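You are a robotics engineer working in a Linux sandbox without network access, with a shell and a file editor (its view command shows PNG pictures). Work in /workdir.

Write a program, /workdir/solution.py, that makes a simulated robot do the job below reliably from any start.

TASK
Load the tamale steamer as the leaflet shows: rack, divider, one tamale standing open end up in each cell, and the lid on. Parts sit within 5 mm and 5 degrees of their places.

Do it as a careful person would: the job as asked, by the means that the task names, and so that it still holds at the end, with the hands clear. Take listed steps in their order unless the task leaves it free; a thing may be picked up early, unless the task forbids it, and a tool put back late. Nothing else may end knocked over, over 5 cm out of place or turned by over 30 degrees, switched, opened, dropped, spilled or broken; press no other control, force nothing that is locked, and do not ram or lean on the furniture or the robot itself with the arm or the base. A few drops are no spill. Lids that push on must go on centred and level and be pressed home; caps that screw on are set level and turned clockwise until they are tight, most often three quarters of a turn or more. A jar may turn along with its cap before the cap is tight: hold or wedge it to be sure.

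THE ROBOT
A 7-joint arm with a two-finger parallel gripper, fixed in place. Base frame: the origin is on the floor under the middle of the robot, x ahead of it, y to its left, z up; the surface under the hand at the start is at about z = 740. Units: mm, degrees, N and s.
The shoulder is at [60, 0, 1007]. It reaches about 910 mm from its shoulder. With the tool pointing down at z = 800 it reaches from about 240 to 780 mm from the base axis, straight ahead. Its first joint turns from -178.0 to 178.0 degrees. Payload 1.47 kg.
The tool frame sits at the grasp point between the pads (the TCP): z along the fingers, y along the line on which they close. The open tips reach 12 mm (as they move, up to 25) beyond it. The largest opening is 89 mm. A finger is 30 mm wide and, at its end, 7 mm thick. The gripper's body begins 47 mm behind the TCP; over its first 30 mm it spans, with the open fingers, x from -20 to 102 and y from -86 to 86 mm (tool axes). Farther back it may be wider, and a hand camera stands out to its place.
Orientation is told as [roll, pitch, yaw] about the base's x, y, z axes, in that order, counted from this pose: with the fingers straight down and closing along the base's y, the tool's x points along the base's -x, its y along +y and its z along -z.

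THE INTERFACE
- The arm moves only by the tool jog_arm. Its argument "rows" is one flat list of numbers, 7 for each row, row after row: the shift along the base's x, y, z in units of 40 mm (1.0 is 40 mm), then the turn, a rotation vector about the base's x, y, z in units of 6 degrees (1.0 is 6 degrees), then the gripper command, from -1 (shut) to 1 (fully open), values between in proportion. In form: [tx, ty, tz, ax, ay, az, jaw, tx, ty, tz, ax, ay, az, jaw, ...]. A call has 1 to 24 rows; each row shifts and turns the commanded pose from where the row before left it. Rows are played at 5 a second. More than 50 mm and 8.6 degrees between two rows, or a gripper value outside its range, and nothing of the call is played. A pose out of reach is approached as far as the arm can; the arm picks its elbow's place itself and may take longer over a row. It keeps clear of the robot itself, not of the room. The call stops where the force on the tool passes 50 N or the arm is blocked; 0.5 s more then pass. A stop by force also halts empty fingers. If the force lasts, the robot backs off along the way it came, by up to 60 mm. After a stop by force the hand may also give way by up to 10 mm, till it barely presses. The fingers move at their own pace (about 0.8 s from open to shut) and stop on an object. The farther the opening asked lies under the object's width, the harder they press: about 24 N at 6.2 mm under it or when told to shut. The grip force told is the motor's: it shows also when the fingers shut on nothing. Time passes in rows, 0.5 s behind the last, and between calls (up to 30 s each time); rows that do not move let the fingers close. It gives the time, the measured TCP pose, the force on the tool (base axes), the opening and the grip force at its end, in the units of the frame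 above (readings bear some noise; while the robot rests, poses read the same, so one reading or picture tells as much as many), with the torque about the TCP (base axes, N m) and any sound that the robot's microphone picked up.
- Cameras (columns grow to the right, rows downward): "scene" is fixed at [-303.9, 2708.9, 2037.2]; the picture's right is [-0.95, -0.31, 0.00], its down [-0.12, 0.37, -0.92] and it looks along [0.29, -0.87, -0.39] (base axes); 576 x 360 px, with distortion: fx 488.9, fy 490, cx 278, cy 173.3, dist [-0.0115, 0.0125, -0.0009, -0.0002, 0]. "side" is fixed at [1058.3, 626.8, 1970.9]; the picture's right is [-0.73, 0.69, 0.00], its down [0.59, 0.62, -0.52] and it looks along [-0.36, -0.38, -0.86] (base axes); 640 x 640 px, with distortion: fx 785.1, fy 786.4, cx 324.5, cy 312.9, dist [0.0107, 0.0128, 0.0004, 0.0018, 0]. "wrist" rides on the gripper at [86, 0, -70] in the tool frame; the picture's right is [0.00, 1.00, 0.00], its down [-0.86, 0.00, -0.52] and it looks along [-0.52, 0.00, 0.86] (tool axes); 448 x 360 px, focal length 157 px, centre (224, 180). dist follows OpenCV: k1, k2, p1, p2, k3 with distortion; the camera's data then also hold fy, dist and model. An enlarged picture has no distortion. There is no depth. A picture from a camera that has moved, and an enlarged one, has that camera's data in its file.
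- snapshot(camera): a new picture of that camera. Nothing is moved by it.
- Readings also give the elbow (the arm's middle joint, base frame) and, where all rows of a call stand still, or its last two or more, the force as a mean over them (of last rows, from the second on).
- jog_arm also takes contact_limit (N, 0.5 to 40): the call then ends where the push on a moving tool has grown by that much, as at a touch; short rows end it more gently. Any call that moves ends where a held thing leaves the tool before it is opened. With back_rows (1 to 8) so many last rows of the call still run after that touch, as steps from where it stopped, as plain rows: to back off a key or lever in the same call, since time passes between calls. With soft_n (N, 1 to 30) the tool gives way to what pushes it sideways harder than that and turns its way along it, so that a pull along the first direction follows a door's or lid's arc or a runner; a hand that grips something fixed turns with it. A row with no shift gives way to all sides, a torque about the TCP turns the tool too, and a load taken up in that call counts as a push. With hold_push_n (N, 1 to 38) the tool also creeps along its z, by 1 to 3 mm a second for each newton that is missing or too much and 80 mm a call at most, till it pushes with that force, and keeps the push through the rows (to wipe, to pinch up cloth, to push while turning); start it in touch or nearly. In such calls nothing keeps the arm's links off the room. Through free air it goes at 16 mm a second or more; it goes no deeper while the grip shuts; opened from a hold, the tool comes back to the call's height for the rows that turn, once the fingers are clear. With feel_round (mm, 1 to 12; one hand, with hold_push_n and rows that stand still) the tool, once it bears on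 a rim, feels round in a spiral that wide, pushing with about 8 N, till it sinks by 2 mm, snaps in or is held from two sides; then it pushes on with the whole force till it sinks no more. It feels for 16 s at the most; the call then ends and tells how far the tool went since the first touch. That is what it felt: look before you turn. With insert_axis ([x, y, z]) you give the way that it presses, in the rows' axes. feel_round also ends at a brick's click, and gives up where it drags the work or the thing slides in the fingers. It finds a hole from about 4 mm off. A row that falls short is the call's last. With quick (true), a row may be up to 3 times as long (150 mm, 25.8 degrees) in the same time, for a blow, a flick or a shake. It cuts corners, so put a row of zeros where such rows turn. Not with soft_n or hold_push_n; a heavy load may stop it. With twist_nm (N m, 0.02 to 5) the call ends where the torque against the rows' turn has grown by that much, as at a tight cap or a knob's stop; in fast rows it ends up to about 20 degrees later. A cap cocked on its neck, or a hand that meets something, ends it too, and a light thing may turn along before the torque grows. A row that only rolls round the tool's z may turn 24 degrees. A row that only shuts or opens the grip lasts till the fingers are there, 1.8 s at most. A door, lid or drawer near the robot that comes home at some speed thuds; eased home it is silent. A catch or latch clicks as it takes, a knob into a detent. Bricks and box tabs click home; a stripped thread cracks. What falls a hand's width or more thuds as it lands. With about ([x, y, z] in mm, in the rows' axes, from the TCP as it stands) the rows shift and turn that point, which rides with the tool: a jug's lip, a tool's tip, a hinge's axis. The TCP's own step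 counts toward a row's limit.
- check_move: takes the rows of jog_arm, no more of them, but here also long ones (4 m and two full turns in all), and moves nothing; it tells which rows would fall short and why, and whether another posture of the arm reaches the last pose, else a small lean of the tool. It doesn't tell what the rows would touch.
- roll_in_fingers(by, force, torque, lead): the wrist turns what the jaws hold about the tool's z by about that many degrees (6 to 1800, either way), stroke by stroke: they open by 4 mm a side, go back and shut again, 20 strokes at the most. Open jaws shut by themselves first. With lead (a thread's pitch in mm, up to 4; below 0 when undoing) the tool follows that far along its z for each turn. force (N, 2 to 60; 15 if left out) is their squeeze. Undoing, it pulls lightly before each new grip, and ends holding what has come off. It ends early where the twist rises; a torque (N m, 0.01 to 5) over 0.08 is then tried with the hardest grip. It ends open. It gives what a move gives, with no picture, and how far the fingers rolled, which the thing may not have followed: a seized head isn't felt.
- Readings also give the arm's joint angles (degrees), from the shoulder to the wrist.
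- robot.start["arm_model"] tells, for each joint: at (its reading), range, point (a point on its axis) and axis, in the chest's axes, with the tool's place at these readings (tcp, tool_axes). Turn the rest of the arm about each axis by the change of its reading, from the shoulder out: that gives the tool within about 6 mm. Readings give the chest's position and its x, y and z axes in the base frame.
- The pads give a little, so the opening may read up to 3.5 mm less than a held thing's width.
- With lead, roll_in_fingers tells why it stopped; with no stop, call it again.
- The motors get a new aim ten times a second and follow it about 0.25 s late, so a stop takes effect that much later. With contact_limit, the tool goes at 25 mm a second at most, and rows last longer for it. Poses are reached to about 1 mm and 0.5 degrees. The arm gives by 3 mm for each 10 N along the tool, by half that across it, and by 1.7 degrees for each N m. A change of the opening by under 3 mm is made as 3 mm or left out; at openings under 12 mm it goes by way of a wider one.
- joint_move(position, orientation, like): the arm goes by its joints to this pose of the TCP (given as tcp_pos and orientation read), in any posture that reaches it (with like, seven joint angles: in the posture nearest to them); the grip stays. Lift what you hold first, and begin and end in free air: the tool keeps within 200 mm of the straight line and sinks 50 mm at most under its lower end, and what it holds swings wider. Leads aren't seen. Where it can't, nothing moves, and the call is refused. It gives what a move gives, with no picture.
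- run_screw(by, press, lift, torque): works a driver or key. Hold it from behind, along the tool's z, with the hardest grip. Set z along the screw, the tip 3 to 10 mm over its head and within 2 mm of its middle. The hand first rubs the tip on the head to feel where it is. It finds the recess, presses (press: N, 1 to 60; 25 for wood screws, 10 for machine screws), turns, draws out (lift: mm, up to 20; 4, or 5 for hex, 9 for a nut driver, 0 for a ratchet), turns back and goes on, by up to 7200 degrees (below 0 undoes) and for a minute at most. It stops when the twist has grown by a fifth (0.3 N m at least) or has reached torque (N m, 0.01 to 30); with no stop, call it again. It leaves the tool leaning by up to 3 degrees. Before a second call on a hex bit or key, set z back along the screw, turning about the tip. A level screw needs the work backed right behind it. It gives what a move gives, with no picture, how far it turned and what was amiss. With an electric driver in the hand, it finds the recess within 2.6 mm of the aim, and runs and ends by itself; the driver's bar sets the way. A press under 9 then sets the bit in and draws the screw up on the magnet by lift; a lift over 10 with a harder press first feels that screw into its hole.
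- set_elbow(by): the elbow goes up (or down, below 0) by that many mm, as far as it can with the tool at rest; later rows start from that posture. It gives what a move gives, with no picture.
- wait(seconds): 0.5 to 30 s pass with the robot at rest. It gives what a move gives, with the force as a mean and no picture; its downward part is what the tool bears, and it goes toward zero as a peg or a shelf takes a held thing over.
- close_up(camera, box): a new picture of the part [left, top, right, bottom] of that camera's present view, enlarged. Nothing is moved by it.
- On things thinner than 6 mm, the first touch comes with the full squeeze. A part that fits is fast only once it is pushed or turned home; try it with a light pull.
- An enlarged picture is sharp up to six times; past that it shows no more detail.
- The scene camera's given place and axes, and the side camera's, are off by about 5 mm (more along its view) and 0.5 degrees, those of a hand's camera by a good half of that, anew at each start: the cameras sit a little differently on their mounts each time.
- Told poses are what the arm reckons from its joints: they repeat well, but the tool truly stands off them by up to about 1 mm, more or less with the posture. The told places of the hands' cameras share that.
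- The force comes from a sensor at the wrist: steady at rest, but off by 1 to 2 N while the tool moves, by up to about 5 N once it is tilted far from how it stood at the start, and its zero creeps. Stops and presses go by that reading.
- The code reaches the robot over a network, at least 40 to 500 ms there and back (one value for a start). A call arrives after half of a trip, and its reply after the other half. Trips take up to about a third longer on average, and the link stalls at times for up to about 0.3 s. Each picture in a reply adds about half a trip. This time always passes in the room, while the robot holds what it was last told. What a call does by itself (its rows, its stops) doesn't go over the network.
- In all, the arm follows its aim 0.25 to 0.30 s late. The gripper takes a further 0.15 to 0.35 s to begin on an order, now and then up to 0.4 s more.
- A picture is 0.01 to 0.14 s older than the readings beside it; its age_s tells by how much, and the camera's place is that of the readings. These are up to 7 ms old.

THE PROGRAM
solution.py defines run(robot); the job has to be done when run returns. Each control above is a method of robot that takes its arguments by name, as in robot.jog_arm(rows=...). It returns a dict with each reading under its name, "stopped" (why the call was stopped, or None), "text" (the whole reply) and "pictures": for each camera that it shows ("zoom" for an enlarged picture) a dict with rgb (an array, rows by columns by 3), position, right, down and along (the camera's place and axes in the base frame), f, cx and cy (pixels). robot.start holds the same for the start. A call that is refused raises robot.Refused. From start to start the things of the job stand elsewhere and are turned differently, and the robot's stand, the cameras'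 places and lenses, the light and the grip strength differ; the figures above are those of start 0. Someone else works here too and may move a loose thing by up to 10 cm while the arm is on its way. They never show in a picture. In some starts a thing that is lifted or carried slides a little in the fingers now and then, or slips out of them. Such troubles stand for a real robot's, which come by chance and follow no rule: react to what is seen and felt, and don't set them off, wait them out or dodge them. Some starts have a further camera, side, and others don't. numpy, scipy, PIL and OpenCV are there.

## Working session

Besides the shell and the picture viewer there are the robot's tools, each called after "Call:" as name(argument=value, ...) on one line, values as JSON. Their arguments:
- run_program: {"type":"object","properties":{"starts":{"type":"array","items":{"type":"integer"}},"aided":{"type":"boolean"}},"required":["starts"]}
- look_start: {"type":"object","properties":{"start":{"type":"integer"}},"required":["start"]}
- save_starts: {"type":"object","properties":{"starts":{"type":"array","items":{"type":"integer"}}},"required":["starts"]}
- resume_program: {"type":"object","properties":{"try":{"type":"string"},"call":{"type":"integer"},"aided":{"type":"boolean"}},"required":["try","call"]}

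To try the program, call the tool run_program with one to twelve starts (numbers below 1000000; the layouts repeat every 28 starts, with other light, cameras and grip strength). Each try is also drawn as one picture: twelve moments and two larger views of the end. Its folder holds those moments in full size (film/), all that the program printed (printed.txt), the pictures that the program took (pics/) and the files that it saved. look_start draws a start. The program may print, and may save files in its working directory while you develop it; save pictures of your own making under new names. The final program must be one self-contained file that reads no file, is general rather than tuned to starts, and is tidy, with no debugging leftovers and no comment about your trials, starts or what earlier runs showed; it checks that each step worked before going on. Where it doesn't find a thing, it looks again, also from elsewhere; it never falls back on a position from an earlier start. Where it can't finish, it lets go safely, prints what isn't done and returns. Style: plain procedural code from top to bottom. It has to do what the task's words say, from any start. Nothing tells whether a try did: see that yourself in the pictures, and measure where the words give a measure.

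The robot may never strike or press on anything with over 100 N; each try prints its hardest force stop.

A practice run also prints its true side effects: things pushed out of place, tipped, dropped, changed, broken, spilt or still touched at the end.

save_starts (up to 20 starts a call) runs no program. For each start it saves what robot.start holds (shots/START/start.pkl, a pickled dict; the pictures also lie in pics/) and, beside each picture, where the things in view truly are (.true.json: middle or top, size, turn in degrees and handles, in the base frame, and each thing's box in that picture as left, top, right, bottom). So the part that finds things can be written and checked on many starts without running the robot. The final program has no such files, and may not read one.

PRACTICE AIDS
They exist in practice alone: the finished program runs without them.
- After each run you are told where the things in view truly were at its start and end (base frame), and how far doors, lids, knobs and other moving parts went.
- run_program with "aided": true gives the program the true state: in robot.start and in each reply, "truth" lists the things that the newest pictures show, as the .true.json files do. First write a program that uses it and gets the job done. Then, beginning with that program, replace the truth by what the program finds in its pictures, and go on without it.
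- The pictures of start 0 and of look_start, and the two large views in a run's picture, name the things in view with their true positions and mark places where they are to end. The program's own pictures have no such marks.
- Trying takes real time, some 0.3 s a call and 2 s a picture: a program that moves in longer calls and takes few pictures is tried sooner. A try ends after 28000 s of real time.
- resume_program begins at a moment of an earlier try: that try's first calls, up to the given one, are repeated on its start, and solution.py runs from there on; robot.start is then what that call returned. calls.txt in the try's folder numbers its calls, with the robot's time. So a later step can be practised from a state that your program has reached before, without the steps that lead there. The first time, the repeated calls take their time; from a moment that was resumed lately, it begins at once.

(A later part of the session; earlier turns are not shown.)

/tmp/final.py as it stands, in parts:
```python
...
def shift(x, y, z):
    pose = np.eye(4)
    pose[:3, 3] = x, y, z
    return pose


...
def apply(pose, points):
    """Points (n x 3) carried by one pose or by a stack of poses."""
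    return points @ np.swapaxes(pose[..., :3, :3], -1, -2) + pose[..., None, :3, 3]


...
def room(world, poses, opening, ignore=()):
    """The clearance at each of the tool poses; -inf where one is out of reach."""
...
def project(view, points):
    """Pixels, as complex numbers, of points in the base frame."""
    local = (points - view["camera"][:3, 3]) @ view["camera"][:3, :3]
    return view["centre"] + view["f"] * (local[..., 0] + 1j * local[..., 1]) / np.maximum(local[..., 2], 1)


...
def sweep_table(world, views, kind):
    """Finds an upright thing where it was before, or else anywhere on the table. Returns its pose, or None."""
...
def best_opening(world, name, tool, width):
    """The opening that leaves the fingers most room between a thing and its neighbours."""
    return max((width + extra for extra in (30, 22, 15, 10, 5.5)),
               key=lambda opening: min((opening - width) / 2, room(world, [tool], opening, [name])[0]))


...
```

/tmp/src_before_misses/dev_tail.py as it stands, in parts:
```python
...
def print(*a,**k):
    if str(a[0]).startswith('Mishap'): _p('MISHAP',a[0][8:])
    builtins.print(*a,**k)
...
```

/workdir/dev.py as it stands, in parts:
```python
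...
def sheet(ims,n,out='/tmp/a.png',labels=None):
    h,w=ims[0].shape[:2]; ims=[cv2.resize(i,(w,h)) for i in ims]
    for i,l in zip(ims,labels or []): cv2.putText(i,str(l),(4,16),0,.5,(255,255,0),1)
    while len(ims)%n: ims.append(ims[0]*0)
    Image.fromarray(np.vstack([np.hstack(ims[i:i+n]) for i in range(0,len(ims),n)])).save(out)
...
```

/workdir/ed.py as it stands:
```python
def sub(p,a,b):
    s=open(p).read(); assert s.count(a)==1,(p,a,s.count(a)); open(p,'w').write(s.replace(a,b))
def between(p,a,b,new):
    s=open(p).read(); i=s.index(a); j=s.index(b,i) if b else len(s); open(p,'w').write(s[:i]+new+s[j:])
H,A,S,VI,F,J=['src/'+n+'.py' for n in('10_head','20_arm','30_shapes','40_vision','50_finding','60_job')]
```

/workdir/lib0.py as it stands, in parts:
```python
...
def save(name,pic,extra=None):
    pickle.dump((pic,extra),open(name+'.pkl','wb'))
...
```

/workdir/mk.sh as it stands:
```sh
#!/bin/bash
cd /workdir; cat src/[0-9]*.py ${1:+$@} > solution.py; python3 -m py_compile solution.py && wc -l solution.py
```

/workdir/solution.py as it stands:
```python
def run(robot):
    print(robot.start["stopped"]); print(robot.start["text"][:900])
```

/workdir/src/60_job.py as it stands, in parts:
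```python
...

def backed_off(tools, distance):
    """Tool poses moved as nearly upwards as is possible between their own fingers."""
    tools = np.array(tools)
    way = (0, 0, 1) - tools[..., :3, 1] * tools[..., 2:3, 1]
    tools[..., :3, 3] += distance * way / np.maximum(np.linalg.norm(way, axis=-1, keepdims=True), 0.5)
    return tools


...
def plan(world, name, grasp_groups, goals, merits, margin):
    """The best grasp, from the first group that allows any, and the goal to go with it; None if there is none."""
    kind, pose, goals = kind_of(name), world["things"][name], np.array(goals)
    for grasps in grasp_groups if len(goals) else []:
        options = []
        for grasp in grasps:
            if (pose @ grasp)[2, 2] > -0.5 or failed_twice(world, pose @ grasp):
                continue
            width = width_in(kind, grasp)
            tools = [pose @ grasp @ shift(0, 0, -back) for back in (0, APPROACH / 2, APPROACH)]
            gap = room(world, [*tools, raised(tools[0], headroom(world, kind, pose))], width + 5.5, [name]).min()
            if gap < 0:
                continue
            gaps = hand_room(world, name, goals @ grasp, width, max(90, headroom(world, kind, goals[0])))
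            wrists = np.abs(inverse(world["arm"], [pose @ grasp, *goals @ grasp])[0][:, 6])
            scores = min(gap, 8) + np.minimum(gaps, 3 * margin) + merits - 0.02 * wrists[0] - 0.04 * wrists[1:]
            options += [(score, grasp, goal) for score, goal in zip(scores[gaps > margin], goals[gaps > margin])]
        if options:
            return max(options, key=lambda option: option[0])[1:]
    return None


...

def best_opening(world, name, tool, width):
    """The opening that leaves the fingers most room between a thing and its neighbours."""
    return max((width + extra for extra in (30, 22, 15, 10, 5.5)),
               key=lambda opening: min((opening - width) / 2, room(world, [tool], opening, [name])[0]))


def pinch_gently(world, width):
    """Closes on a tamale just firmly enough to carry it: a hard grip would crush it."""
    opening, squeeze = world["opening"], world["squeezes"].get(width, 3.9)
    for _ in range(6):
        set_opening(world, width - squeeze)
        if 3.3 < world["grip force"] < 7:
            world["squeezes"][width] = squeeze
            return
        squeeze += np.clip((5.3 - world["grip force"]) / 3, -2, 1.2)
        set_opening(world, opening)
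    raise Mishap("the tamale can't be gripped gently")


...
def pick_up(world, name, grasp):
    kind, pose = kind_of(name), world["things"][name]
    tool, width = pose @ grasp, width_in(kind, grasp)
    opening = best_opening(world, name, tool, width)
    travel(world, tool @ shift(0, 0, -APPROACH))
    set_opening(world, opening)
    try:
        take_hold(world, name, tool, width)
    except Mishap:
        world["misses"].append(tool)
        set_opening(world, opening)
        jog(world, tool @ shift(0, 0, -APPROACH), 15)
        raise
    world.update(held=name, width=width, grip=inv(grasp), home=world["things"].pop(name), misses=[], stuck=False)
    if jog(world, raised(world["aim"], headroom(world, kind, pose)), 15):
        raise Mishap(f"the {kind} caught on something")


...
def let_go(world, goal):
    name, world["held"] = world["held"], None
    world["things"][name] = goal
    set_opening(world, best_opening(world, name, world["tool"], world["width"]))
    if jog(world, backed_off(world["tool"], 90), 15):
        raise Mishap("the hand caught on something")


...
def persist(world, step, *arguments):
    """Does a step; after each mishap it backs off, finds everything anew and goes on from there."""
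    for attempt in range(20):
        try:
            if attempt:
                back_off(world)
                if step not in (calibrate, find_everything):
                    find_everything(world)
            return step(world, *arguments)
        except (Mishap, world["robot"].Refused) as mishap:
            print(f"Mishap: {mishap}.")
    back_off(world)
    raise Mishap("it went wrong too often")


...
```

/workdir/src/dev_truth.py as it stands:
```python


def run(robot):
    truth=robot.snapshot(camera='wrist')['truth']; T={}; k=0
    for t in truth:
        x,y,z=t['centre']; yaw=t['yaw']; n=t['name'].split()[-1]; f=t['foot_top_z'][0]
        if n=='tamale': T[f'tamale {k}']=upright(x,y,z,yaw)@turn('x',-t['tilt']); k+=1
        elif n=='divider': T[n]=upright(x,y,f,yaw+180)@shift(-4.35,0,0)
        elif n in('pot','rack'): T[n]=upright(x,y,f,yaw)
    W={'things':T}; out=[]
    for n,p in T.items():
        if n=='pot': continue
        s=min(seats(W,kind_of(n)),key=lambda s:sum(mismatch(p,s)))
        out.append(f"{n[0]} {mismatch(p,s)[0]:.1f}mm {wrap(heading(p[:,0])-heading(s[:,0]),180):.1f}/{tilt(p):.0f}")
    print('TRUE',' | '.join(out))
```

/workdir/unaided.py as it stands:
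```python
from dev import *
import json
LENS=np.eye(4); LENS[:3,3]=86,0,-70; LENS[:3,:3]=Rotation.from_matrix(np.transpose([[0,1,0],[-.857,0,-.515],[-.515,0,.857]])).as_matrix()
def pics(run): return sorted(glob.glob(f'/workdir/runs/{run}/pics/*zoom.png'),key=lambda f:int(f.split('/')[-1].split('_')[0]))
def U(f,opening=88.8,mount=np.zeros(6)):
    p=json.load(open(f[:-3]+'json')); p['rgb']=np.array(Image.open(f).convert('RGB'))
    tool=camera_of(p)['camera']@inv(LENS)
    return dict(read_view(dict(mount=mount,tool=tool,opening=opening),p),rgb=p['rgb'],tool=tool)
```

```bash
cd /workdir && cat > /tmp/e4.py <<'EOF'
exec(open('/workdir/ed.py').read())
between(J,"def best_opening(world, name, tool, width):","def pinch_gently",'''def best_opening(world, name, tools, width):
    """The opening that leaves the fingers most room between a thing and its neighbours at all the tool poses."""
    return max((width + extra for extra in (30, 22, 15, 10, 5.5)),
               key=lambda opening: min((opening - width) / 2, room(world, tools, opening, [name]).min()))


''')
sub(J,"opening = best_opening(world, name, tool, width)","opening = best_opening(world, name, way_in(tool), width)")
sub(J,'best_opening(world, name, world["tool"], world["width"])','best_opening(world, name, [world["tool"]], world["width"])')
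sub(J,"""            tools = [pose @ grasp @ shift(0, 0, -back) for back in (0, APPROACH / 2, APPROACH)]
""","""            tools = way_in(pose @ grasp)
""")
sub(J,'''def backed_off(tools, distance):''','''def way_in(tool):
    """A tool pose and those that the hand passes as it comes to it, fingers first."""
    return [tool @ shift(0, 0, -back) for back in (0, APPROACH / 2, APPROACH)]


def backed_off(tools, distance):''')
sub(J,"for attempt in range(20):","for attempt in range(30):")
EOF
python3 /tmp/e4.py && ./mk.sh && awk 'length>120' solution.py; python3 - <<'EOF'
import ast,re,builtins
s=open('/workdir/solution.py').read(); t=ast.parse(s)
names=[n.name for n in t.body if isinstance(n,(ast.FunctionDef,ast.ClassDef))]+[x.id for n in t.body if isinstance(n,ast.Assign) for tg in n.targets for x in ast.walk(tg) if isinstance(x,ast.Name)]
print('unused',[n for n in names if len(re.findall(r'\b'+n+r'\b',s))<2 and n!='run'])
stored={x.id for x in ast.walk(t) if isinstance(x,ast.Name) and isinstance(x.ctx,ast.Store)}|{a.arg for x in ast.walk(t) if isinstance(x,ast.arguments) for a in x.args+([x.vararg] if x.vararg else [])+([x.kwarg] if x.kwarg else [])}|set(names)|set(dir(builtins))|{(a.asname or a.name) for x in ast.walk(t) if isinstance(x,(ast.Import,ast.ImportFrom)) for a in x.names}|{'mishap'}
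print('undefined',{x.id for x in ast.walk(t) if isinstance(x,ast.Name)}-stored)
print(re.findall(r'open\(|truth|pickle|DROP|start \d',s))
EOF
cp solution.py /tmp/final_v2.py
```

```text
1625 solution.py
unused []
undefined {'errors'}
[]
```

Call:
run_program(starts=[24,25,26,27,200,201,202,203,204,205,206,207])

```text
start 24: the program ran to its end; ended at 917 s after 561 calls; force stops 0; side effects: none; picture: runs/036_start24/film.png
truly, at the start (base frame, mm): steamer pot middle [468.0, 110.0, 819.0], turned 0.0 degrees; steamer rack middle [412.0, -121.0, 814.0], turned -86.0 degrees; steamer divider middle [718.0, -34.0, 796.0], turned -85.0 degrees; husk tamale middle [439.0, 531.0, 768.0], turned -94.0 degrees; husk tamale middle [434.0, 454.0, 768.0], turned -94.0 degrees; husk tamale middle [428.0, 376.0, 768.0], turned -94.0 degrees; husk tamale middle [423.0, 298.0, 768.0], turned -94.0 degrees; husk tamale middle [584.0, 482.0, 768.0], turned -94.0 degrees; husk tamale middle [579.0, 404.0, 768.0], turned -94.0 degrees; husk tamale middle [573.0, 326.0, 768.0], turned -94.0 degrees; steamer lid middle [437.0, -414.0, 766.0], turned 28.0 degrees
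truly, at the end (base frame, mm): steamer pot middle [468.0, 110.0, 819.0], turned 0.0 degrees; steamer lid middle [469.0, 110.0, 916.0], turned 91.0 degrees
Mishap: the tamale is not where it should be.
The steamer is loaded.

start 25: the program ran to its end; ended at 915 s after 528 calls; force stops 0; side effects: none; picture: runs/036_start25/film.png
truly, at the start (base frame, mm): steamer pot middle [435.0, 50.0, 819.0], turned 0.0 degrees; steamer rack middle [417.0, -173.0, 814.0], turned -91.0 degrees; steamer divider middle [705.0, -49.0, 796.0], turned -54.0 degrees; husk tamale middle [355.0, 442.0, 768.0], turned -88.0 degrees; husk tamale middle [358.0, 364.0, 768.0], turned -88.0 degrees; husk tamale middle [360.0, 286.0, 768.0], turned -88.0 degrees; husk tamale middle [363.0, 208.0, 768.0], turned -88.0 degrees; husk tamale middle [504.0, 409.0, 768.0], turned -88.0 degrees; husk tamale middle [507.0, 331.0, 768.0], turned -88.0 degrees; husk tamale middle [510.0, 253.0, 768.0], turned -88.0 degrees; steamer lid middle [499.0, -401.0, 766.0], turned -180.0 degrees; tamale board middle [434.0, 328.0, 746.0], turned -88.0 degrees
truly, at the end (base frame, mm): steamer pot middle [435.0, 50.0, 819.0], turned 0.0 degrees; steamer rack middle [435.0, 50.0, 818.0], turned 0.0 degrees; steamer divider middle [433.0, 53.0, 826.0], turned -52.0 degrees; husk tamale middle [377.0, 80.0, 827.0], turned 154.0 degrees; husk tamale middle [422.0, 113.0, 827.0], turned 103.0 degrees; husk tamale middle [475.0, 100.0, 827.0], turned 51.0 degrees; husk tamale middle [499.0, 51.0, 827.0], turned 180.0 degrees; husk tamale middle [475.0, 0.0, 827.0], turned -52.0 degrees; husk tamale middle [420.0, -13.0, 827.0], turned -103.0 degrees; husk tamale middle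 [377.0, 23.0, 827.0], turned -154.0 degrees; steamer lid middle [436.0, 51.0, 916.0], turned -115.0 degrees; tamale board middle [434.0, 328.0, 746.0], turned -88.0 degrees
The steamer is loaded.

start 26: the program ran to its end; ended at 1057 s after 655 calls; force stops 0; side effects: none; picture: runs/036_start26/film.png
truly, at the start (base frame, mm): steamer pot middle [499.0, -63.0, 819.0], turned -175.0 degrees; steamer rack middle [485.0, -280.0, 814.0], turned -90.0 degrees; steamer divider middle [770.0, -85.0, 796.0], turned -87.0 degrees; husk tamale middle [491.0, 382.0, 768.0], turned -97.0 degrees; husk tamale middle [481.0, 304.0, 768.0], turned -97.0 degrees; husk tamale middle [471.0, 227.0, 768.0], turned -97.0 degrees; husk tamale middle [462.0, 149.0, 768.0], turned -97.0 degrees; husk tamale middle [633.0, 324.0, 768.0], turned -97.0 degrees; husk tamale middle [623.0, 247.0, 768.0], turned -97.0 degrees; husk tamale middle [613.0, 170.0, 768.0], turned -97.0 degrees; steamer lid middle [512.0, -528.0, 766.0], turned -41.0 degrees; tamale board middle [551.0, 256.0, 746.0], turned -97.0 degrees
truly, at the end (base frame, mm): steamer pot middle [499.0, -63.0, 819.0], turned -175.0 degrees; steamer lid middle [499.0, -62.0, 916.0], turned -2.0 degrees
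Mishap: the fingers touched something on their way to the tamale.
Mishap: the tamale slipped out of the fingers.
Mishap: the tamale slipped out of the fingers.
The steamer is loaded.

start 27: the program ran to its end; ended at 805 s after 531 calls; force stops 0; side effects: none; picture: runs/036_start27/film.png
truly, at the start (base frame, mm): steamer pot middle [511.0, -51.0, 819.0], turned -171.0 degrees; steamer rack middle [500.0, -289.0, 814.0], turned -88.0 degrees; steamer divider middle [792.0, -225.0, 796.0], turned 5.0 degrees; husk tamale middle [504.0, 384.0, 768.0], turned -83.0 degrees; husk tamale middle [513.0, 307.0, 768.0], turned -83.0 degrees; husk tamale middle [523.0, 229.0, 768.0], turned -83.0 degrees; husk tamale middle [532.0, 152.0, 768.0], turned -83.0 degrees; husk tamale middle [655.0, 363.0, 768.0], turned -83.0 degrees; husk tamale middle [665.0, 286.0, 768.0], turned -83.0 degrees; husk tamale middle [674.0, 209.0, 768.0], turned -83.0 degrees; steamer lid middle [513.0, -531.0, 766.0], turned 98.0 degrees; tamale board middle [592.0, 277.0, 746.0], turned -83.0 degrees
truly, at the end (base frame, mm): steamer pot middle [511.0, -51.0, 819.0], turned -171.0 degrees; steamer lid middle [511.0, -53.0, 916.0], turned 138.0 degrees
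The steamer is loaded.

start 200: the program ran to its end; ended at 1107 s after 637 calls; force stops 0; side effects: none; picture: runs/036_start200/film.png
truly, at the start (base frame, mm): steamer pot middle [485.0, 129.0, 819.0], turned 5.0 degrees; steamer rack middle [437.0, -164.0, 814.0], turned 6.0 degrees; steamer divider middle [730.0, -115.0, 796.0], turned 157.0 degrees; husk tamale middle [438.0, 560.0, 768.0], turned -98.0 degrees; husk tamale middle [428.0, 483.0, 768.0], turned -98.0 degrees; husk tamale middle [418.0, 405.0, 768.0], turned -98.0 degrees; husk tamale middle [408.0, 328.0, 768.0], turned -98.0 degrees; husk tamale middle [580.0, 502.0, 768.0], turned -98.0 degrees; husk tamale middle [570.0, 425.0, 768.0], turned -98.0 degrees; husk tamale middle [560.0, 347.0, 768.0], turned -98.0 degrees; steamer lid middle [424.0, -421.0, 766.0], turned 103.0 degrees
truly, at the end (base frame, mm): steamer pot middle [485.0, 129.0, 819.0], turned 5.0 degrees; steamer lid middle [486.0, 128.0, 916.0], turned 170.0 degrees
Mishap: the rack is not where it should be.
Mishap: the rack slipped out of the fingers.
Mishap: the tamale slipped out of the fingers.
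The steamer is loaded.

start 201: the program ran to its end; ended at 919 s after 490 calls; force stops 0; side effects: none; picture: runs/036_start201/film.png
truly, at the start (base frame, mm): steamer pot middle [492.0, 63.0, 819.0], turned -5.0 degrees; steamer rack middle [362.0, -199.0, 814.0], turned -88.0 degrees; steamer divider middle [673.0, -176.0, 796.0], turned -73.0 degrees; husk tamale middle [388.0, 249.0, 768.0], turned -84.0 degrees; husk tamale middle [523.0, 381.0, 768.0], turned -84.0 degrees; steamer lid middle [607.0, -454.0, 766.0], turned 11.0 degrees
truly, at the end (base frame, mm): steamer pot middle [492.0, 63.0, 819.0], turned -5.0 degrees; steamer lid middle [492.0, 63.0, 916.0], turned 67.0 degrees
The steamer is loaded.

start 202: the program ran to its end; ended at 721 s after 472 calls; force stops 0; side effects: none; picture: runs/036_start202/film.png
truly, at the start (base frame, mm): steamer pot middle [493.0, 49.0, 819.0], turned -5.0 degrees; steamer rack middle [398.0, -212.0, 814.0], turned 15.0 degrees; steamer divider middle [643.0, -170.0, 796.0], turned -175.0 degrees; husk tamale middle [424.0, 465.0, 768.0], turned -91.0 degrees; husk tamale middle [423.0, 387.0, 768.0], turned -91.0 degrees; husk tamale middle [421.0, 309.0, 768.0], turned -91.0 degrees; husk tamale middle [420.0, 231.0, 768.0], turned -91.0 degrees; husk tamale middle [571.0, 424.0, 768.0], turned -91.0 degrees; husk tamale middle [570.0, 346.0, 768.0], turned -91.0 degrees; husk tamale middle [569.0, 268.0, 768.0], turned -91.0 degrees; steamer lid middle [491.0, -481.0, 766.0], turned 4.0 degrees
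truly, at the end (base frame, mm): steamer pot middle [493.0, 49.0, 819.0], turned -5.0 degrees; steamer lid middle [492.0, 49.0, 916.0], turned 61.0 degrees
The steamer is loaded.

start 203: the program ran to its end; ended at 1152 s after 653 calls; force stops 0; side effects: none; picture: runs/036_start203/film.png
truly, at the start (base frame, mm): steamer pot middle [494.0, -6.0, 819.0], turned 1.0 degrees; steamer rack middle [374.0, -229.0, 814.0], turned -90.0 degrees; steamer divider middle [654.0, -217.0, 796.0], turned -89.0 degrees; husk tamale middle [374.0, 407.0, 768.0], turned -80.0 degrees; husk tamale middle [388.0, 330.0, 768.0], turned -80.0 degrees; husk tamale middle [402.0, 254.0, 768.0], turned -80.0 degrees; husk tamale middle [416.0, 177.0, 768.0], turned -80.0 degrees; husk tamale middle [527.0, 395.0, 768.0], turned -80.0 degrees; husk tamale middle [541.0, 319.0, 768.0], turned -80.0 degrees; husk tamale middle [555.0, 242.0, 768.0], turned -80.0 degrees; steamer lid middle [447.0, -464.0, 766.0], turned -176.0 degrees
truly, at the end (base frame, mm): steamer pot middle [494.0, -6.0, 819.0], turned 1.0 degrees; steamer lid middle [493.0, -6.0, 916.0], turned -129.0 degrees
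Mishap: the divider slipped out of the fingers.
Mishap: the tamale slipped out of the fingers.
Mishap: the tamale slipped out of the fingers.
Mishap: the tamale slipped out of the fingers.
The steamer is loaded.

start 204: the program ran to its end; ended at 1570 s after 876 calls; force stops 0; side effects: none; picture: runs/036_start204/film.png
truly, at the start (base frame, mm): steamer pot middle [585.0, 50.0, 819.0], turned 0.0 degrees; steamer rack middle [531.0, -184.0, 814.0], turned -90.0 degrees; steamer divider middle [772.0, -170.0, 796.0], turned -94.0 degrees; husk tamale middle [474.0, 463.0, 768.0], turned -77.0 degrees; husk tamale middle [492.0, 388.0, 768.0], turned -77.0 degrees; husk tamale middle [510.0, 312.0, 768.0], turned -77.0 degrees; husk tamale middle [528.0, 236.0, 768.0], turned -77.0 degrees; husk tamale middle [627.0, 460.0, 768.0], turned -77.0 degrees; husk tamale middle [645.0, 384.0, 768.0], turned -77.0 degrees; husk tamale middle [663.0, 308.0, 768.0], turned -77.0 degrees; steamer lid middle [540.0, -410.0, 766.0], turned 93.0 degrees
truly, at the end (base frame, mm): steamer pot middle [585.0, 50.0, 819.0], turned 0.0 degrees; steamer lid middle [585.0, 50.0, 916.0], turned 125.0 degrees
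Mishap: the rack slipped out of the fingers.
Mishap: the tamale slipped out of the fingers.
Mishap: the tamale is not where it should be.
Mishap: the tamale slipped out of the fingers.
Mishap: the tamale slipped out of the fingers.
The steamer is loaded.

start 205: the program ran to its end; ended at 1035 s after 678 calls; force stops 0; side effects: none; picture: runs/036_start205/film.png
truly, at the start (base frame, mm): steamer pot middle [584.0, -2.0, 819.0], turned 4.0 degrees; steamer rack middle [465.0, -261.0, 814.0], turned -84.0 degrees; steamer divider middle [752.0, -286.0, 796.0], turned 62.0 degrees; husk tamale middle [411.0, 415.0, 768.0], turned -89.0 degrees; husk tamale middle [413.0, 337.0, 768.0], turned -89.0 degrees; husk tamale middle [414.0, 259.0, 768.0], turned -89.0 degrees; husk tamale middle [415.0, 181.0, 768.0], turned -89.0 degrees; husk tamale middle [560.0, 378.0, 768.0], turned -89.0 degrees; husk tamale middle [561.0, 300.0, 768.0], turned -89.0 degrees; husk tamale middle [562.0, 222.0, 768.0], turned -89.0 degrees; steamer lid middle [509.0, -493.0, 766.0], turned 87.0 degrees; tamale board middle [488.0, 299.0, 746.0], turned -89.0 degrees
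truly, at the end (base frame, mm): steamer pot middle [584.0, -2.0, 819.0], turned 4.0 degrees; steamer lid middle [583.0, -2.0, 916.0], turned 141.0 degrees
Mishap: the tamale slipped out of the fingers.
Mishap: the arm was stopped on its way.
Mishap: the tamale slipped out of the fingers.
The steamer is loaded.

start 206: the program ran to its end; ended at 816 s after 487 calls; force stops 0; side effects: none; picture: runs/036_start206/film.png
truly, at the start (base frame, mm): steamer pot middle [456.0, 0.0, 819.0], turned 1.0 degrees; steamer rack middle [395.0, -234.0, 814.0], turned -92.0 degrees; steamer divider middle [620.0, -227.0, 796.0], turned -65.0 degrees; husk tamale middle [410.0, 412.0, 768.0], turned -90.0 degrees; husk tamale middle [410.0, 334.0, 768.0], turned -90.0 degrees; husk tamale middle [410.0, 256.0, 768.0], turned -90.0 degrees; husk tamale middle [411.0, 178.0, 768.0], turned -90.0 degrees; husk tamale middle [558.0, 373.0, 768.0], turned -90.0 degrees; husk tamale middle [558.0, 295.0, 768.0], turned -90.0 degrees; husk tamale middle [558.0, 217.0, 768.0], turned -90.0 degrees; steamer lid middle [506.0, -511.0, 766.0], turned -65.0 degrees
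truly, at the end (base frame, mm): steamer pot middle [456.0, 0.0, 819.0], turned 1.0 degrees; steamer lid middle [455.0, 1.0, 916.0], turned -15.0 degrees
The steamer is loaded.

start 207: the program ran to its end; ended at 1098 s after 603 calls; force stops 0; side effects: none; picture: runs/036_start207/film.png
truly, at the start (base frame, mm): steamer pot middle [547.0, 11.0, 819.0], turned -4.0 degrees; steamer rack middle [447.0, -216.0, 814.0], turned -79.0 degrees; steamer divider middle [712.0, -218.0, 796.0], turned -99.0 degrees; husk tamale middle [438.0, 418.0, 768.0], turned -84.0 degrees; husk tamale middle [446.0, 341.0, 768.0], turned -84.0 degrees; husk tamale middle [454.0, 263.0, 768.0], turned -84.0 degrees; husk tamale middle [462.0, 185.0, 768.0], turned -84.0 degrees; husk tamale middle [589.0, 394.0, 768.0], turned -84.0 degrees; husk tamale middle [597.0, 317.0, 768.0], turned -84.0 degrees; husk tamale middle [605.0, 239.0, 768.0], turned -84.0 degrees; steamer lid middle [513.0, -472.0, 766.0], turned -114.0 degrees
truly, at the end (base frame, mm): steamer pot middle [547.0, 11.0, 819.0], turned -4.0 degrees; steamer lid middle [548.0, 11.0, 916.0], turned -67.0 degrees
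Mishap: the tamale slipped out of the fingers.
Mishap: the tamale is not in the fingers as it should be.
The steamer is loaded.
```

Call:
look_start(start=26)

```text
time_s: 0.0
tcp_pos: [446.1, 293.2, 1036.7]
orientation: [0.0, 0.1, -0.1]
wrist_force: [0.0, 0.0, 0.0]
moment: [0.0, 0.0, 0.0]
grip_width: 88.8
finger_force: 0.0
joint angles: [34.8, 1.2, 2.4, 104.1, 0.0, 74.8, -142.7]
elbow: [107.0, 34.9, 1299.1]
chest position: [-0.1, 0.0, 1007.0]
chest axes: [[1.0, 0.0, 0.0], [0.0, 1.0, 0.0], [0.0, 0.0, 1.0]]
pictures: runs/037_start26/pics/000_scene.png, runs/037_start26/pics/000_wrist.png
```

```bash
cd /workdir; ls pics viz | head -40; export OMP_NUM_THREADS=1 OPENBLAS_NUM_THREADS=1; python3 check.py 036_start{24,25,26,27,200,201,202,203,204,205,206,207}
```

```text
pics:

viz:
a.png
b.png
cal8.pkl
leaf.pkl
m.py
mont.py
mount_008_start8.pkl
mount_009_start1.pkl
mount_009_start8.pkl
s.png
shape.pkl
w.png
start24 pic -7 mount [ 1. -0. -4.] pot [468. 109.] -1 | tamales worst 2.9 mm 2.8 deg, fit>=0.55 | divider 2.5 mm 0.7 deg
start25 pic -7 mount [ -2.  -1. -10.] pot [435.  51.] -0 | tamales worst 1.4 mm 2.1 deg, fit>=0.53 | divider 1.0 mm -0.5 deg
start26 pic -8 mount [-0.  4. -4.] pot [498. -63.] 6 | tamales worst 2.7 mm 4.9 deg, fit>=0.57 | divider 0.5 mm 0.1 deg
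start27 pic -9 mount [-0. -0. -5.] pot [510. -53.] 10 | tamales worst 0.9 mm 4.6 deg, fit>=0.55 | divider 0.8 mm 0.4 deg
start200 pic -8 mount [-1.  1.  1.] pot [486. 128.] 5 | tamales worst 2.4 mm 2.1 deg, fit>=0.56 | divider 1.1 mm 0.1 deg
start201 pic -10 mount [-0. -0. -5.] pot [492.  63.] -5 | tamales worst 1.5 mm 4.4 deg, fit>=0.53 | divider 2.1 mm -0.0 deg
start202 pic -7 mount [-2.  1.  1.] pot [493.  47.] -5 | tamales worst 3.0 mm 2.2 deg, fit>=0.58 | divider 0.8 mm 1.3 deg
start203 pic -9 mount [ 2. -2. -5.] pot [493.  -5.] 1 | tamales worst 1.3 mm 5.3 deg, fit>=0.55 | divider 1.0 mm -0.4 deg
start204 pic -7 mount [ 2.  0. -3.] pot [583.  50.] -0 | tamales worst 3.2 mm 2.5 deg, fit>=0.58 | divider 1.9 mm -0.2 deg
start205 pic -10 mount [0. 3. 1.] pot [583.  -1.] 4 | tamales worst 2.4 mm 7.5 deg, fit>=0.51 | divider 2.2 mm 0.5 deg
start206 pic -9 mount [ 3.  4. -0.] pot [454.   1.] 2 | tamales worst 3.3 mm 5.4 deg, fit>=0.54 | divider 0.9 mm -1.0 deg
start207 pic -10 mount [ 1.  1. -4.] pot [548.  11.] -4 | tamales worst 1.8 mm 5.7 deg, fit>=0.56 | divider 1.5 mm 0.2 deg
```

View /tmp/a.png

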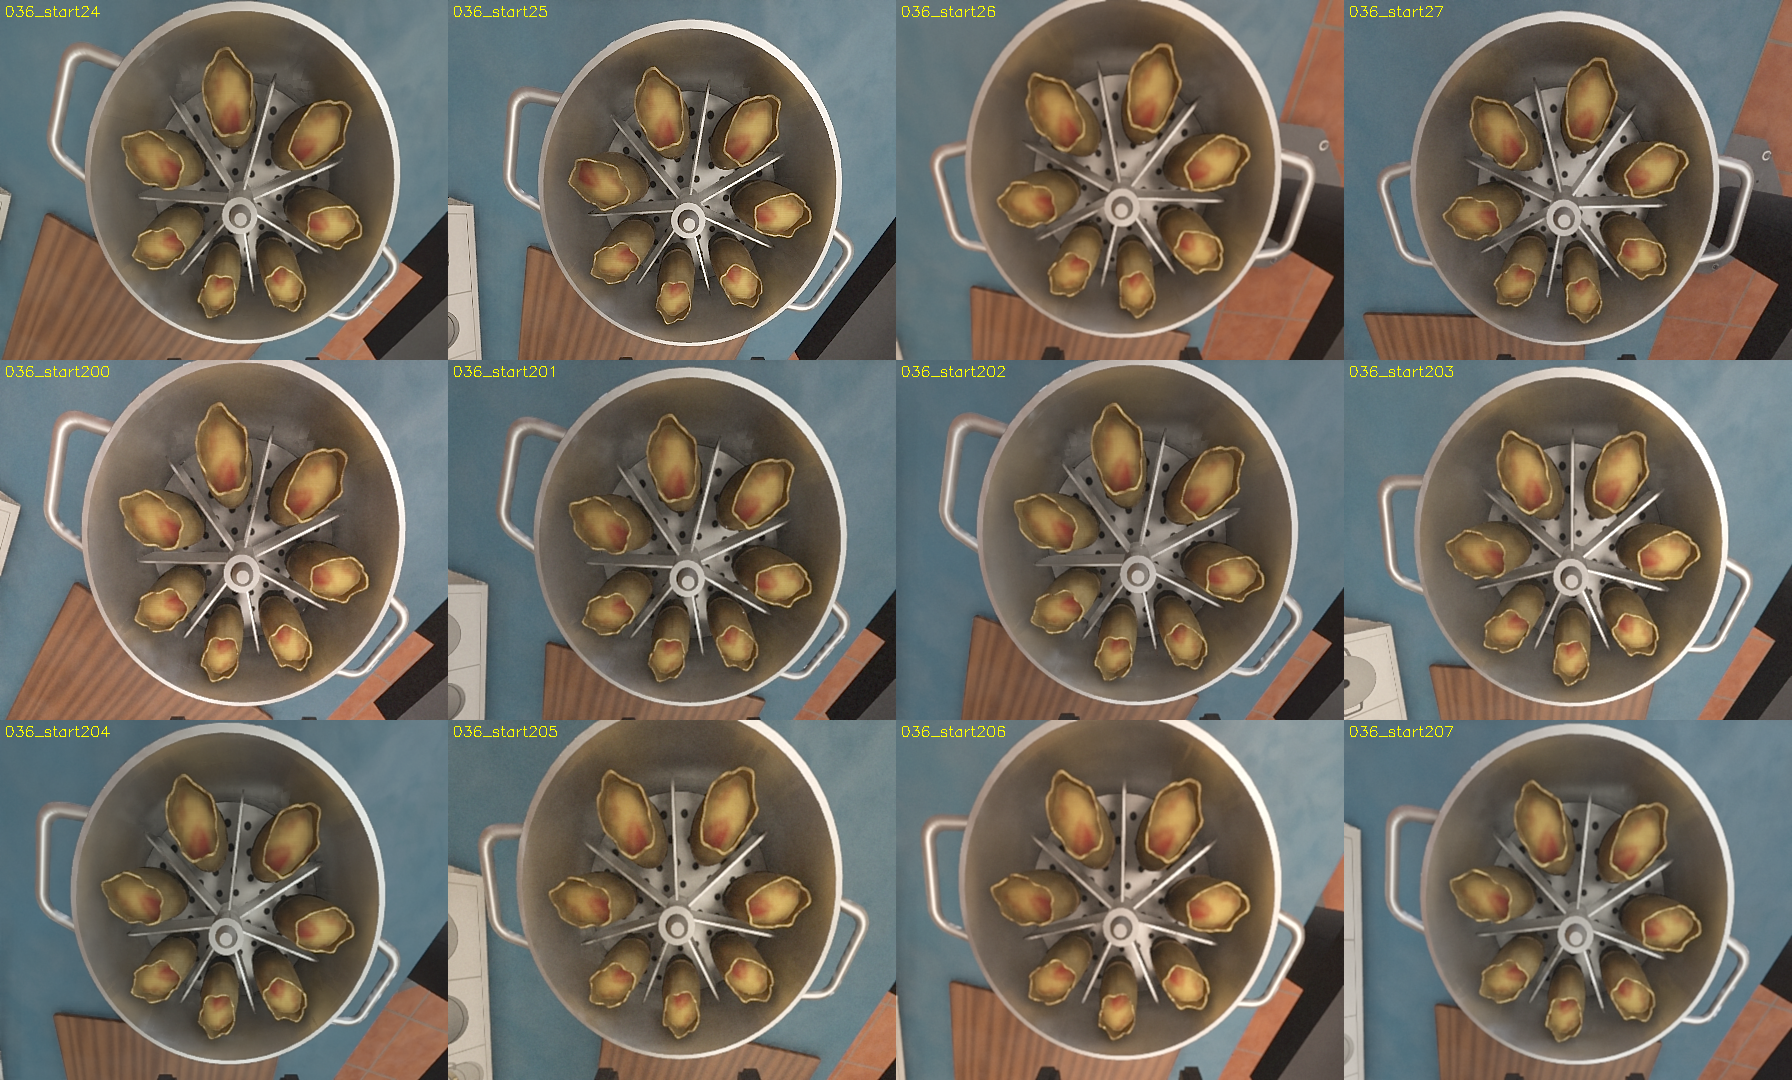

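```bash
cd /workdir && python3 -c "
from PIL import Image
import glob
print(glob.glob('runs/037_start26/pics/*'))
a=Image.open('runs/037_start26/pics/000_wrist.png').convert('RGB'); b=Image.open('start0/pics/000_wrist.png').convert('RGB'); print(a.size,b.size)
o=Image.new('RGB',(1600,643)); o.paste(a.resize((800,643),Image.LANCZOS),(0,0)); o.paste(b.resize((800,643),Image.LANCZOS),(800,0)); o.save('/tmp/b.png')"
```

```text
['runs/037_start26/pics/000_scene.png', 'runs/037_start26/pics/000_wrist.json', 'runs/037_start26/pics/000_scene.json', 'runs/037_start26/pics/000_wrist.png']
(448, 360) (448, 360)
```

View /tmp/b.png

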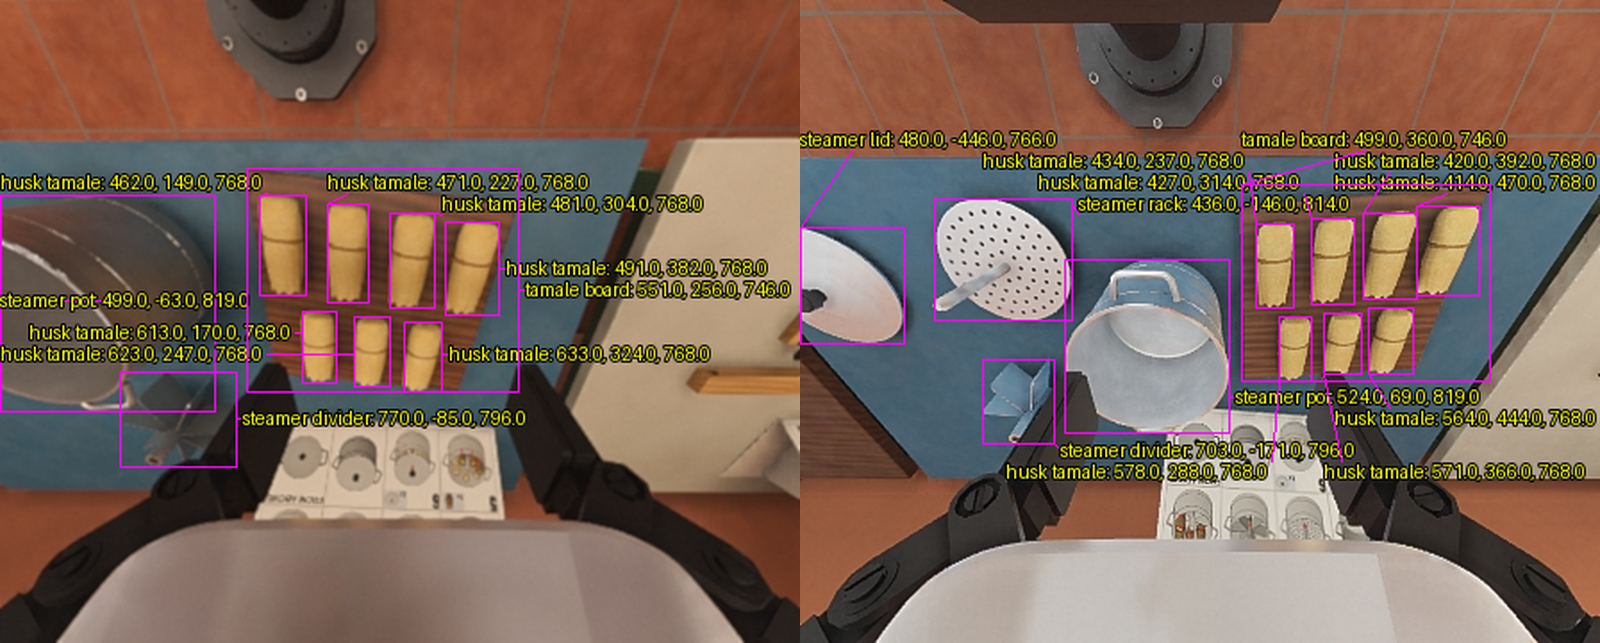

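```bash
cd /workdir && cat > /tmp/p9.py <<'EOF'
import sys; sys.path.insert(0,'/workdir')
from check import *
ims=[];pots=[]
for k,(x,y,a) in {25:(435,50,0),26:(499,-63,5),27:(511,-51,9),202:(493,49,-5)}.items():
    fs=pics(f'036_start{k}'); v=U(fs[0]); W={'things':{},'places':{},'mount':np.zeros(6)}
    lp=sweep_table(W,[U(f) for f in fs[:4]],'leaflet')
    c=apply(lp,np.array([(LEAFLET_DEPTH,LEAFLET_HALF_WIDTH,LEAFLET_HEIGHT),(LEAFLET_DEPTH,-LEAFLET_HALF_WIDTH,LEAFLET_HEIGHT),(0,-LEAFLET_HALF_WIDTH,0),(0,LEAFLET_HALF_WIDTH,0)],float))
    p=project(v,c); Hm=cv2.getPerspectiveTransform(np.float32(np.c_[p.real,p.imag]),np.float32([(0,0),(600,0),(600,430),(0,430)]))
    ims.append(cv2.warpPerspective(v['rgb'],Hm,(600,430),flags=cv2.INTER_CUBIC))
    for f in (fs[1],fs[3],fs[0]):
        v=U(f); p=project(v,np.array([[x,y,820.]]))[0]; pots.append(cv2.resize(cv2.getRectSubPix(v['rgb'],(190,190),(p.real,p.imag)),(300,300),interpolation=cv2.INTER_CUBIC))
sheet(ims,2,'/tmp/a.png',labels=[25,26,27,202]); sheet(pots,6,'/tmp/b.png',labels=[25]*3+[26]*3+[27]*3+[202]*3)
EOF
export OMP_NUM_THREADS=1 OPENBLAS_NUM_THREADS=1; python3 /tmp/p9.py
```

```text
(no output)
```

View /tmp/a.png

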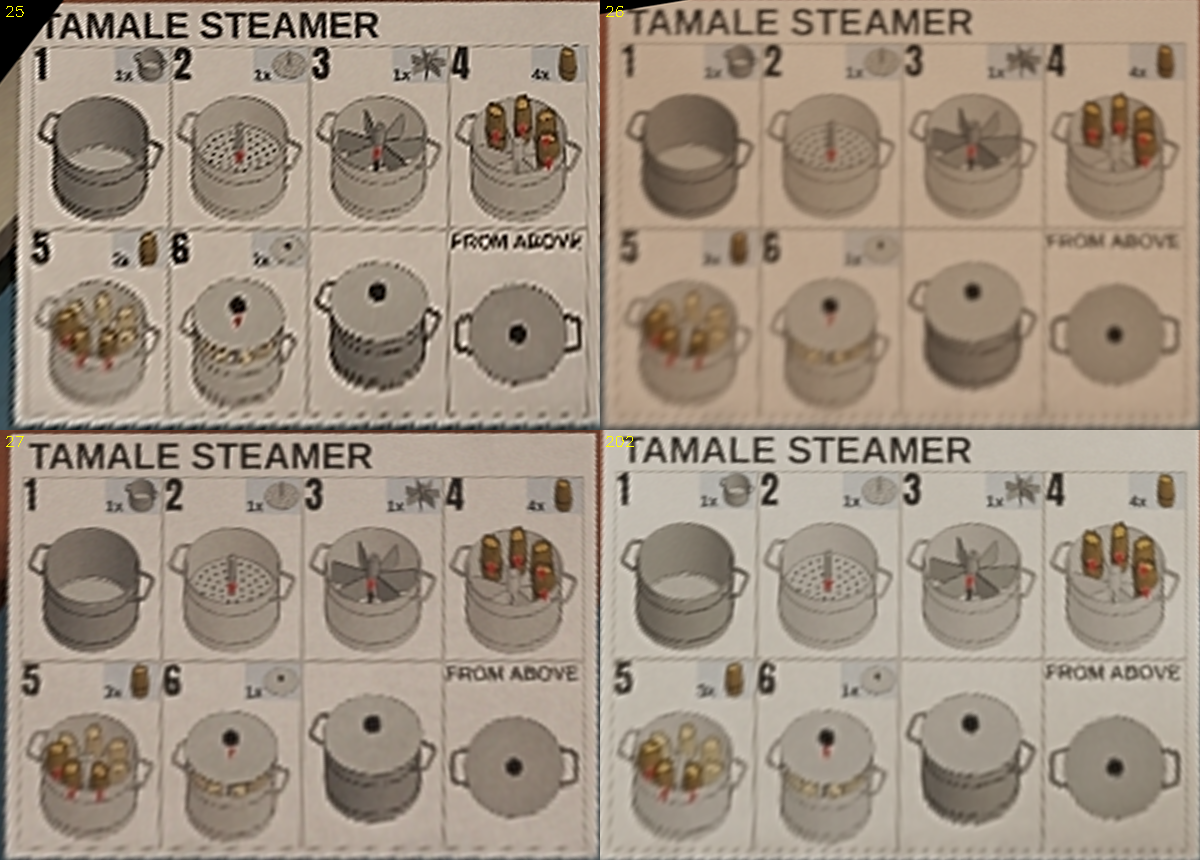

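View /tmp/b.png

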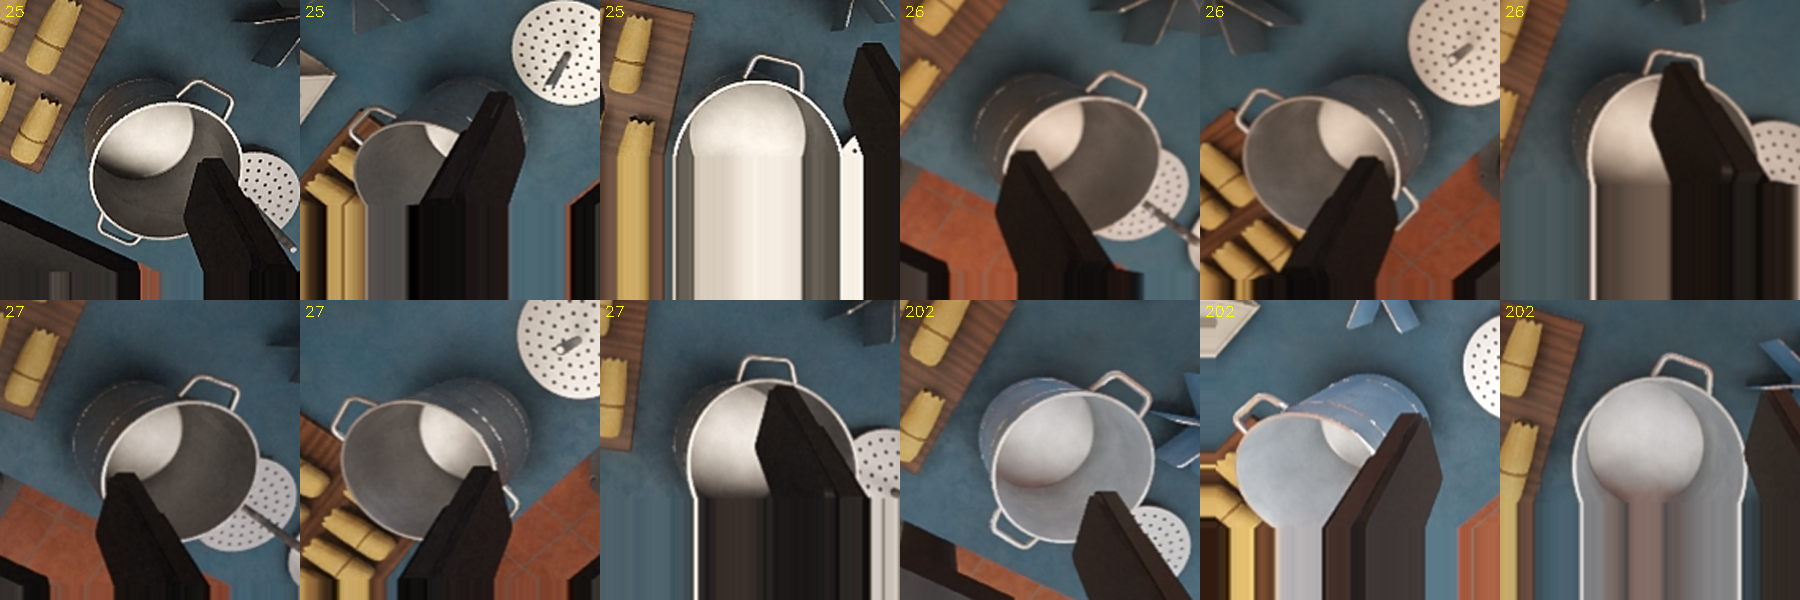

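```bash
cd /workdir && export OMP_NUM_THREADS=1 OPENBLAS_NUM_THREADS=1; python3 check.py 034_start{16,19,21,22,47,49,50} | cut -d'|' -f2 | tr '\n' ';'; echo; for k in 203 205 206 207; do echo $k $(grep close_up runs/036_start$k/calls.txt | tail -6 | head -1); done; ./mk.sh src/dev_truth.py
```

```text
 tamales worst 3.4 mm 6.3 deg, fit>=0.54 ; tamales worst 2.7 mm 1.6 deg, fit>=0.51 ; tamales worst 2.0 mm 1.8 deg, fit>=0.56 ; tamales worst 2.3 mm 5.2 deg, fit>=0.54 ; tamales worst 2.5 mm 2.4 deg, fit>=0.58 ; tamales worst 3.0 mm 3.4 deg, fit>=0.51 ; tamales worst 1.8 mm 3.7 deg, fit>=0.53 ;
203 632 1114.9 s close_up
205 657 1001.9 s close_up
206 465 776.6 s close_up
207 582 1057.0 s close_up
1640 solution.py
```

Call:
resume_program(try="036_start205", call=657, aided=true)

```text
start 205: the program ran to its end; ended at 1002 s after 1 calls; force stops 0; side effects: none; picture: runs/038_start205/film.png
truly, at the start (base frame, mm): steamer pot middle [584.0, -2.0, 819.0], turned 4.0 degrees; steamer rack middle [465.0, -261.0, 814.0], turned -84.0 degrees; steamer divider middle [752.0, -286.0, 796.0], turned 62.0 degrees; husk tamale middle [411.0, 415.0, 768.0], turned -89.0 degrees; husk tamale middle [413.0, 337.0, 768.0], turned -89.0 degrees; husk tamale middle [414.0, 259.0, 768.0], turned -89.0 degrees; husk tamale middle [415.0, 181.0, 768.0], turned -89.0 degrees; husk tamale middle [560.0, 378.0, 768.0], turned -89.0 degrees; husk tamale middle [561.0, 300.0, 768.0], turned -89.0 degrees; husk tamale middle [562.0, 222.0, 768.0], turned -89.0 degrees; steamer lid middle [509.0, -493.0, 766.0], turned 87.0 degrees; tamale board middle [488.0, 299.0, 746.0], turned -89.0 degrees
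truly, at the end (base frame, mm): steamer pot middle [584.0, -2.0, 819.0], turned 4.0 degrees; steamer rack middle [584.0, -1.0, 818.0], turned 4.0 degrees; steamer divider middle [586.0, -5.0, 826.0], turned 107.0 degrees; husk tamale middle [524.0, 21.0, 827.0], turned 158.0 degrees; husk tamale middle [565.0, 60.0, 827.0], turned 106.0 degrees; husk tamale middle [621.0, 51.0, 827.0], turned 56.0 degrees; husk tamale middle [647.0, 1.0, 827.0], turned 5.0 degrees; husk tamale middle [627.0, -49.0, 827.0], turned -48.0 degrees; husk tamale middle [572.0, -66.0, 827.0], turned -99.0 degrees; husk tamale middle [526.0, -31.0, 827.0], turned -150.0 degrees; steamer lid middle [509.0, -493.0, 766.0], turned 87.0 degrees; steamer leaflet middle [893.0, 231.0, 873.0], turned -92.0 degrees; tamale board middle [488.0, 299.0, 746.0], turned -89.0 degrees
TRUE r 1.0mm 0.0/0 | d 1.4mm 0.1/0 | t 0.9mm -0.3/0 | t 0.9mm -0.9/0 | t 0.7mm 0.6/0 | t 1.7mm 1.0/0 | t 0.3mm -0.6/0 | t 2.3mm -0.1/0 | t 3.6mm 0.3/0
```

```bash
cd /workdir && ./mk.sh && cmp solution.py /tmp/final_v2.py && echo same
```

```text
1625 solution.py
same
```

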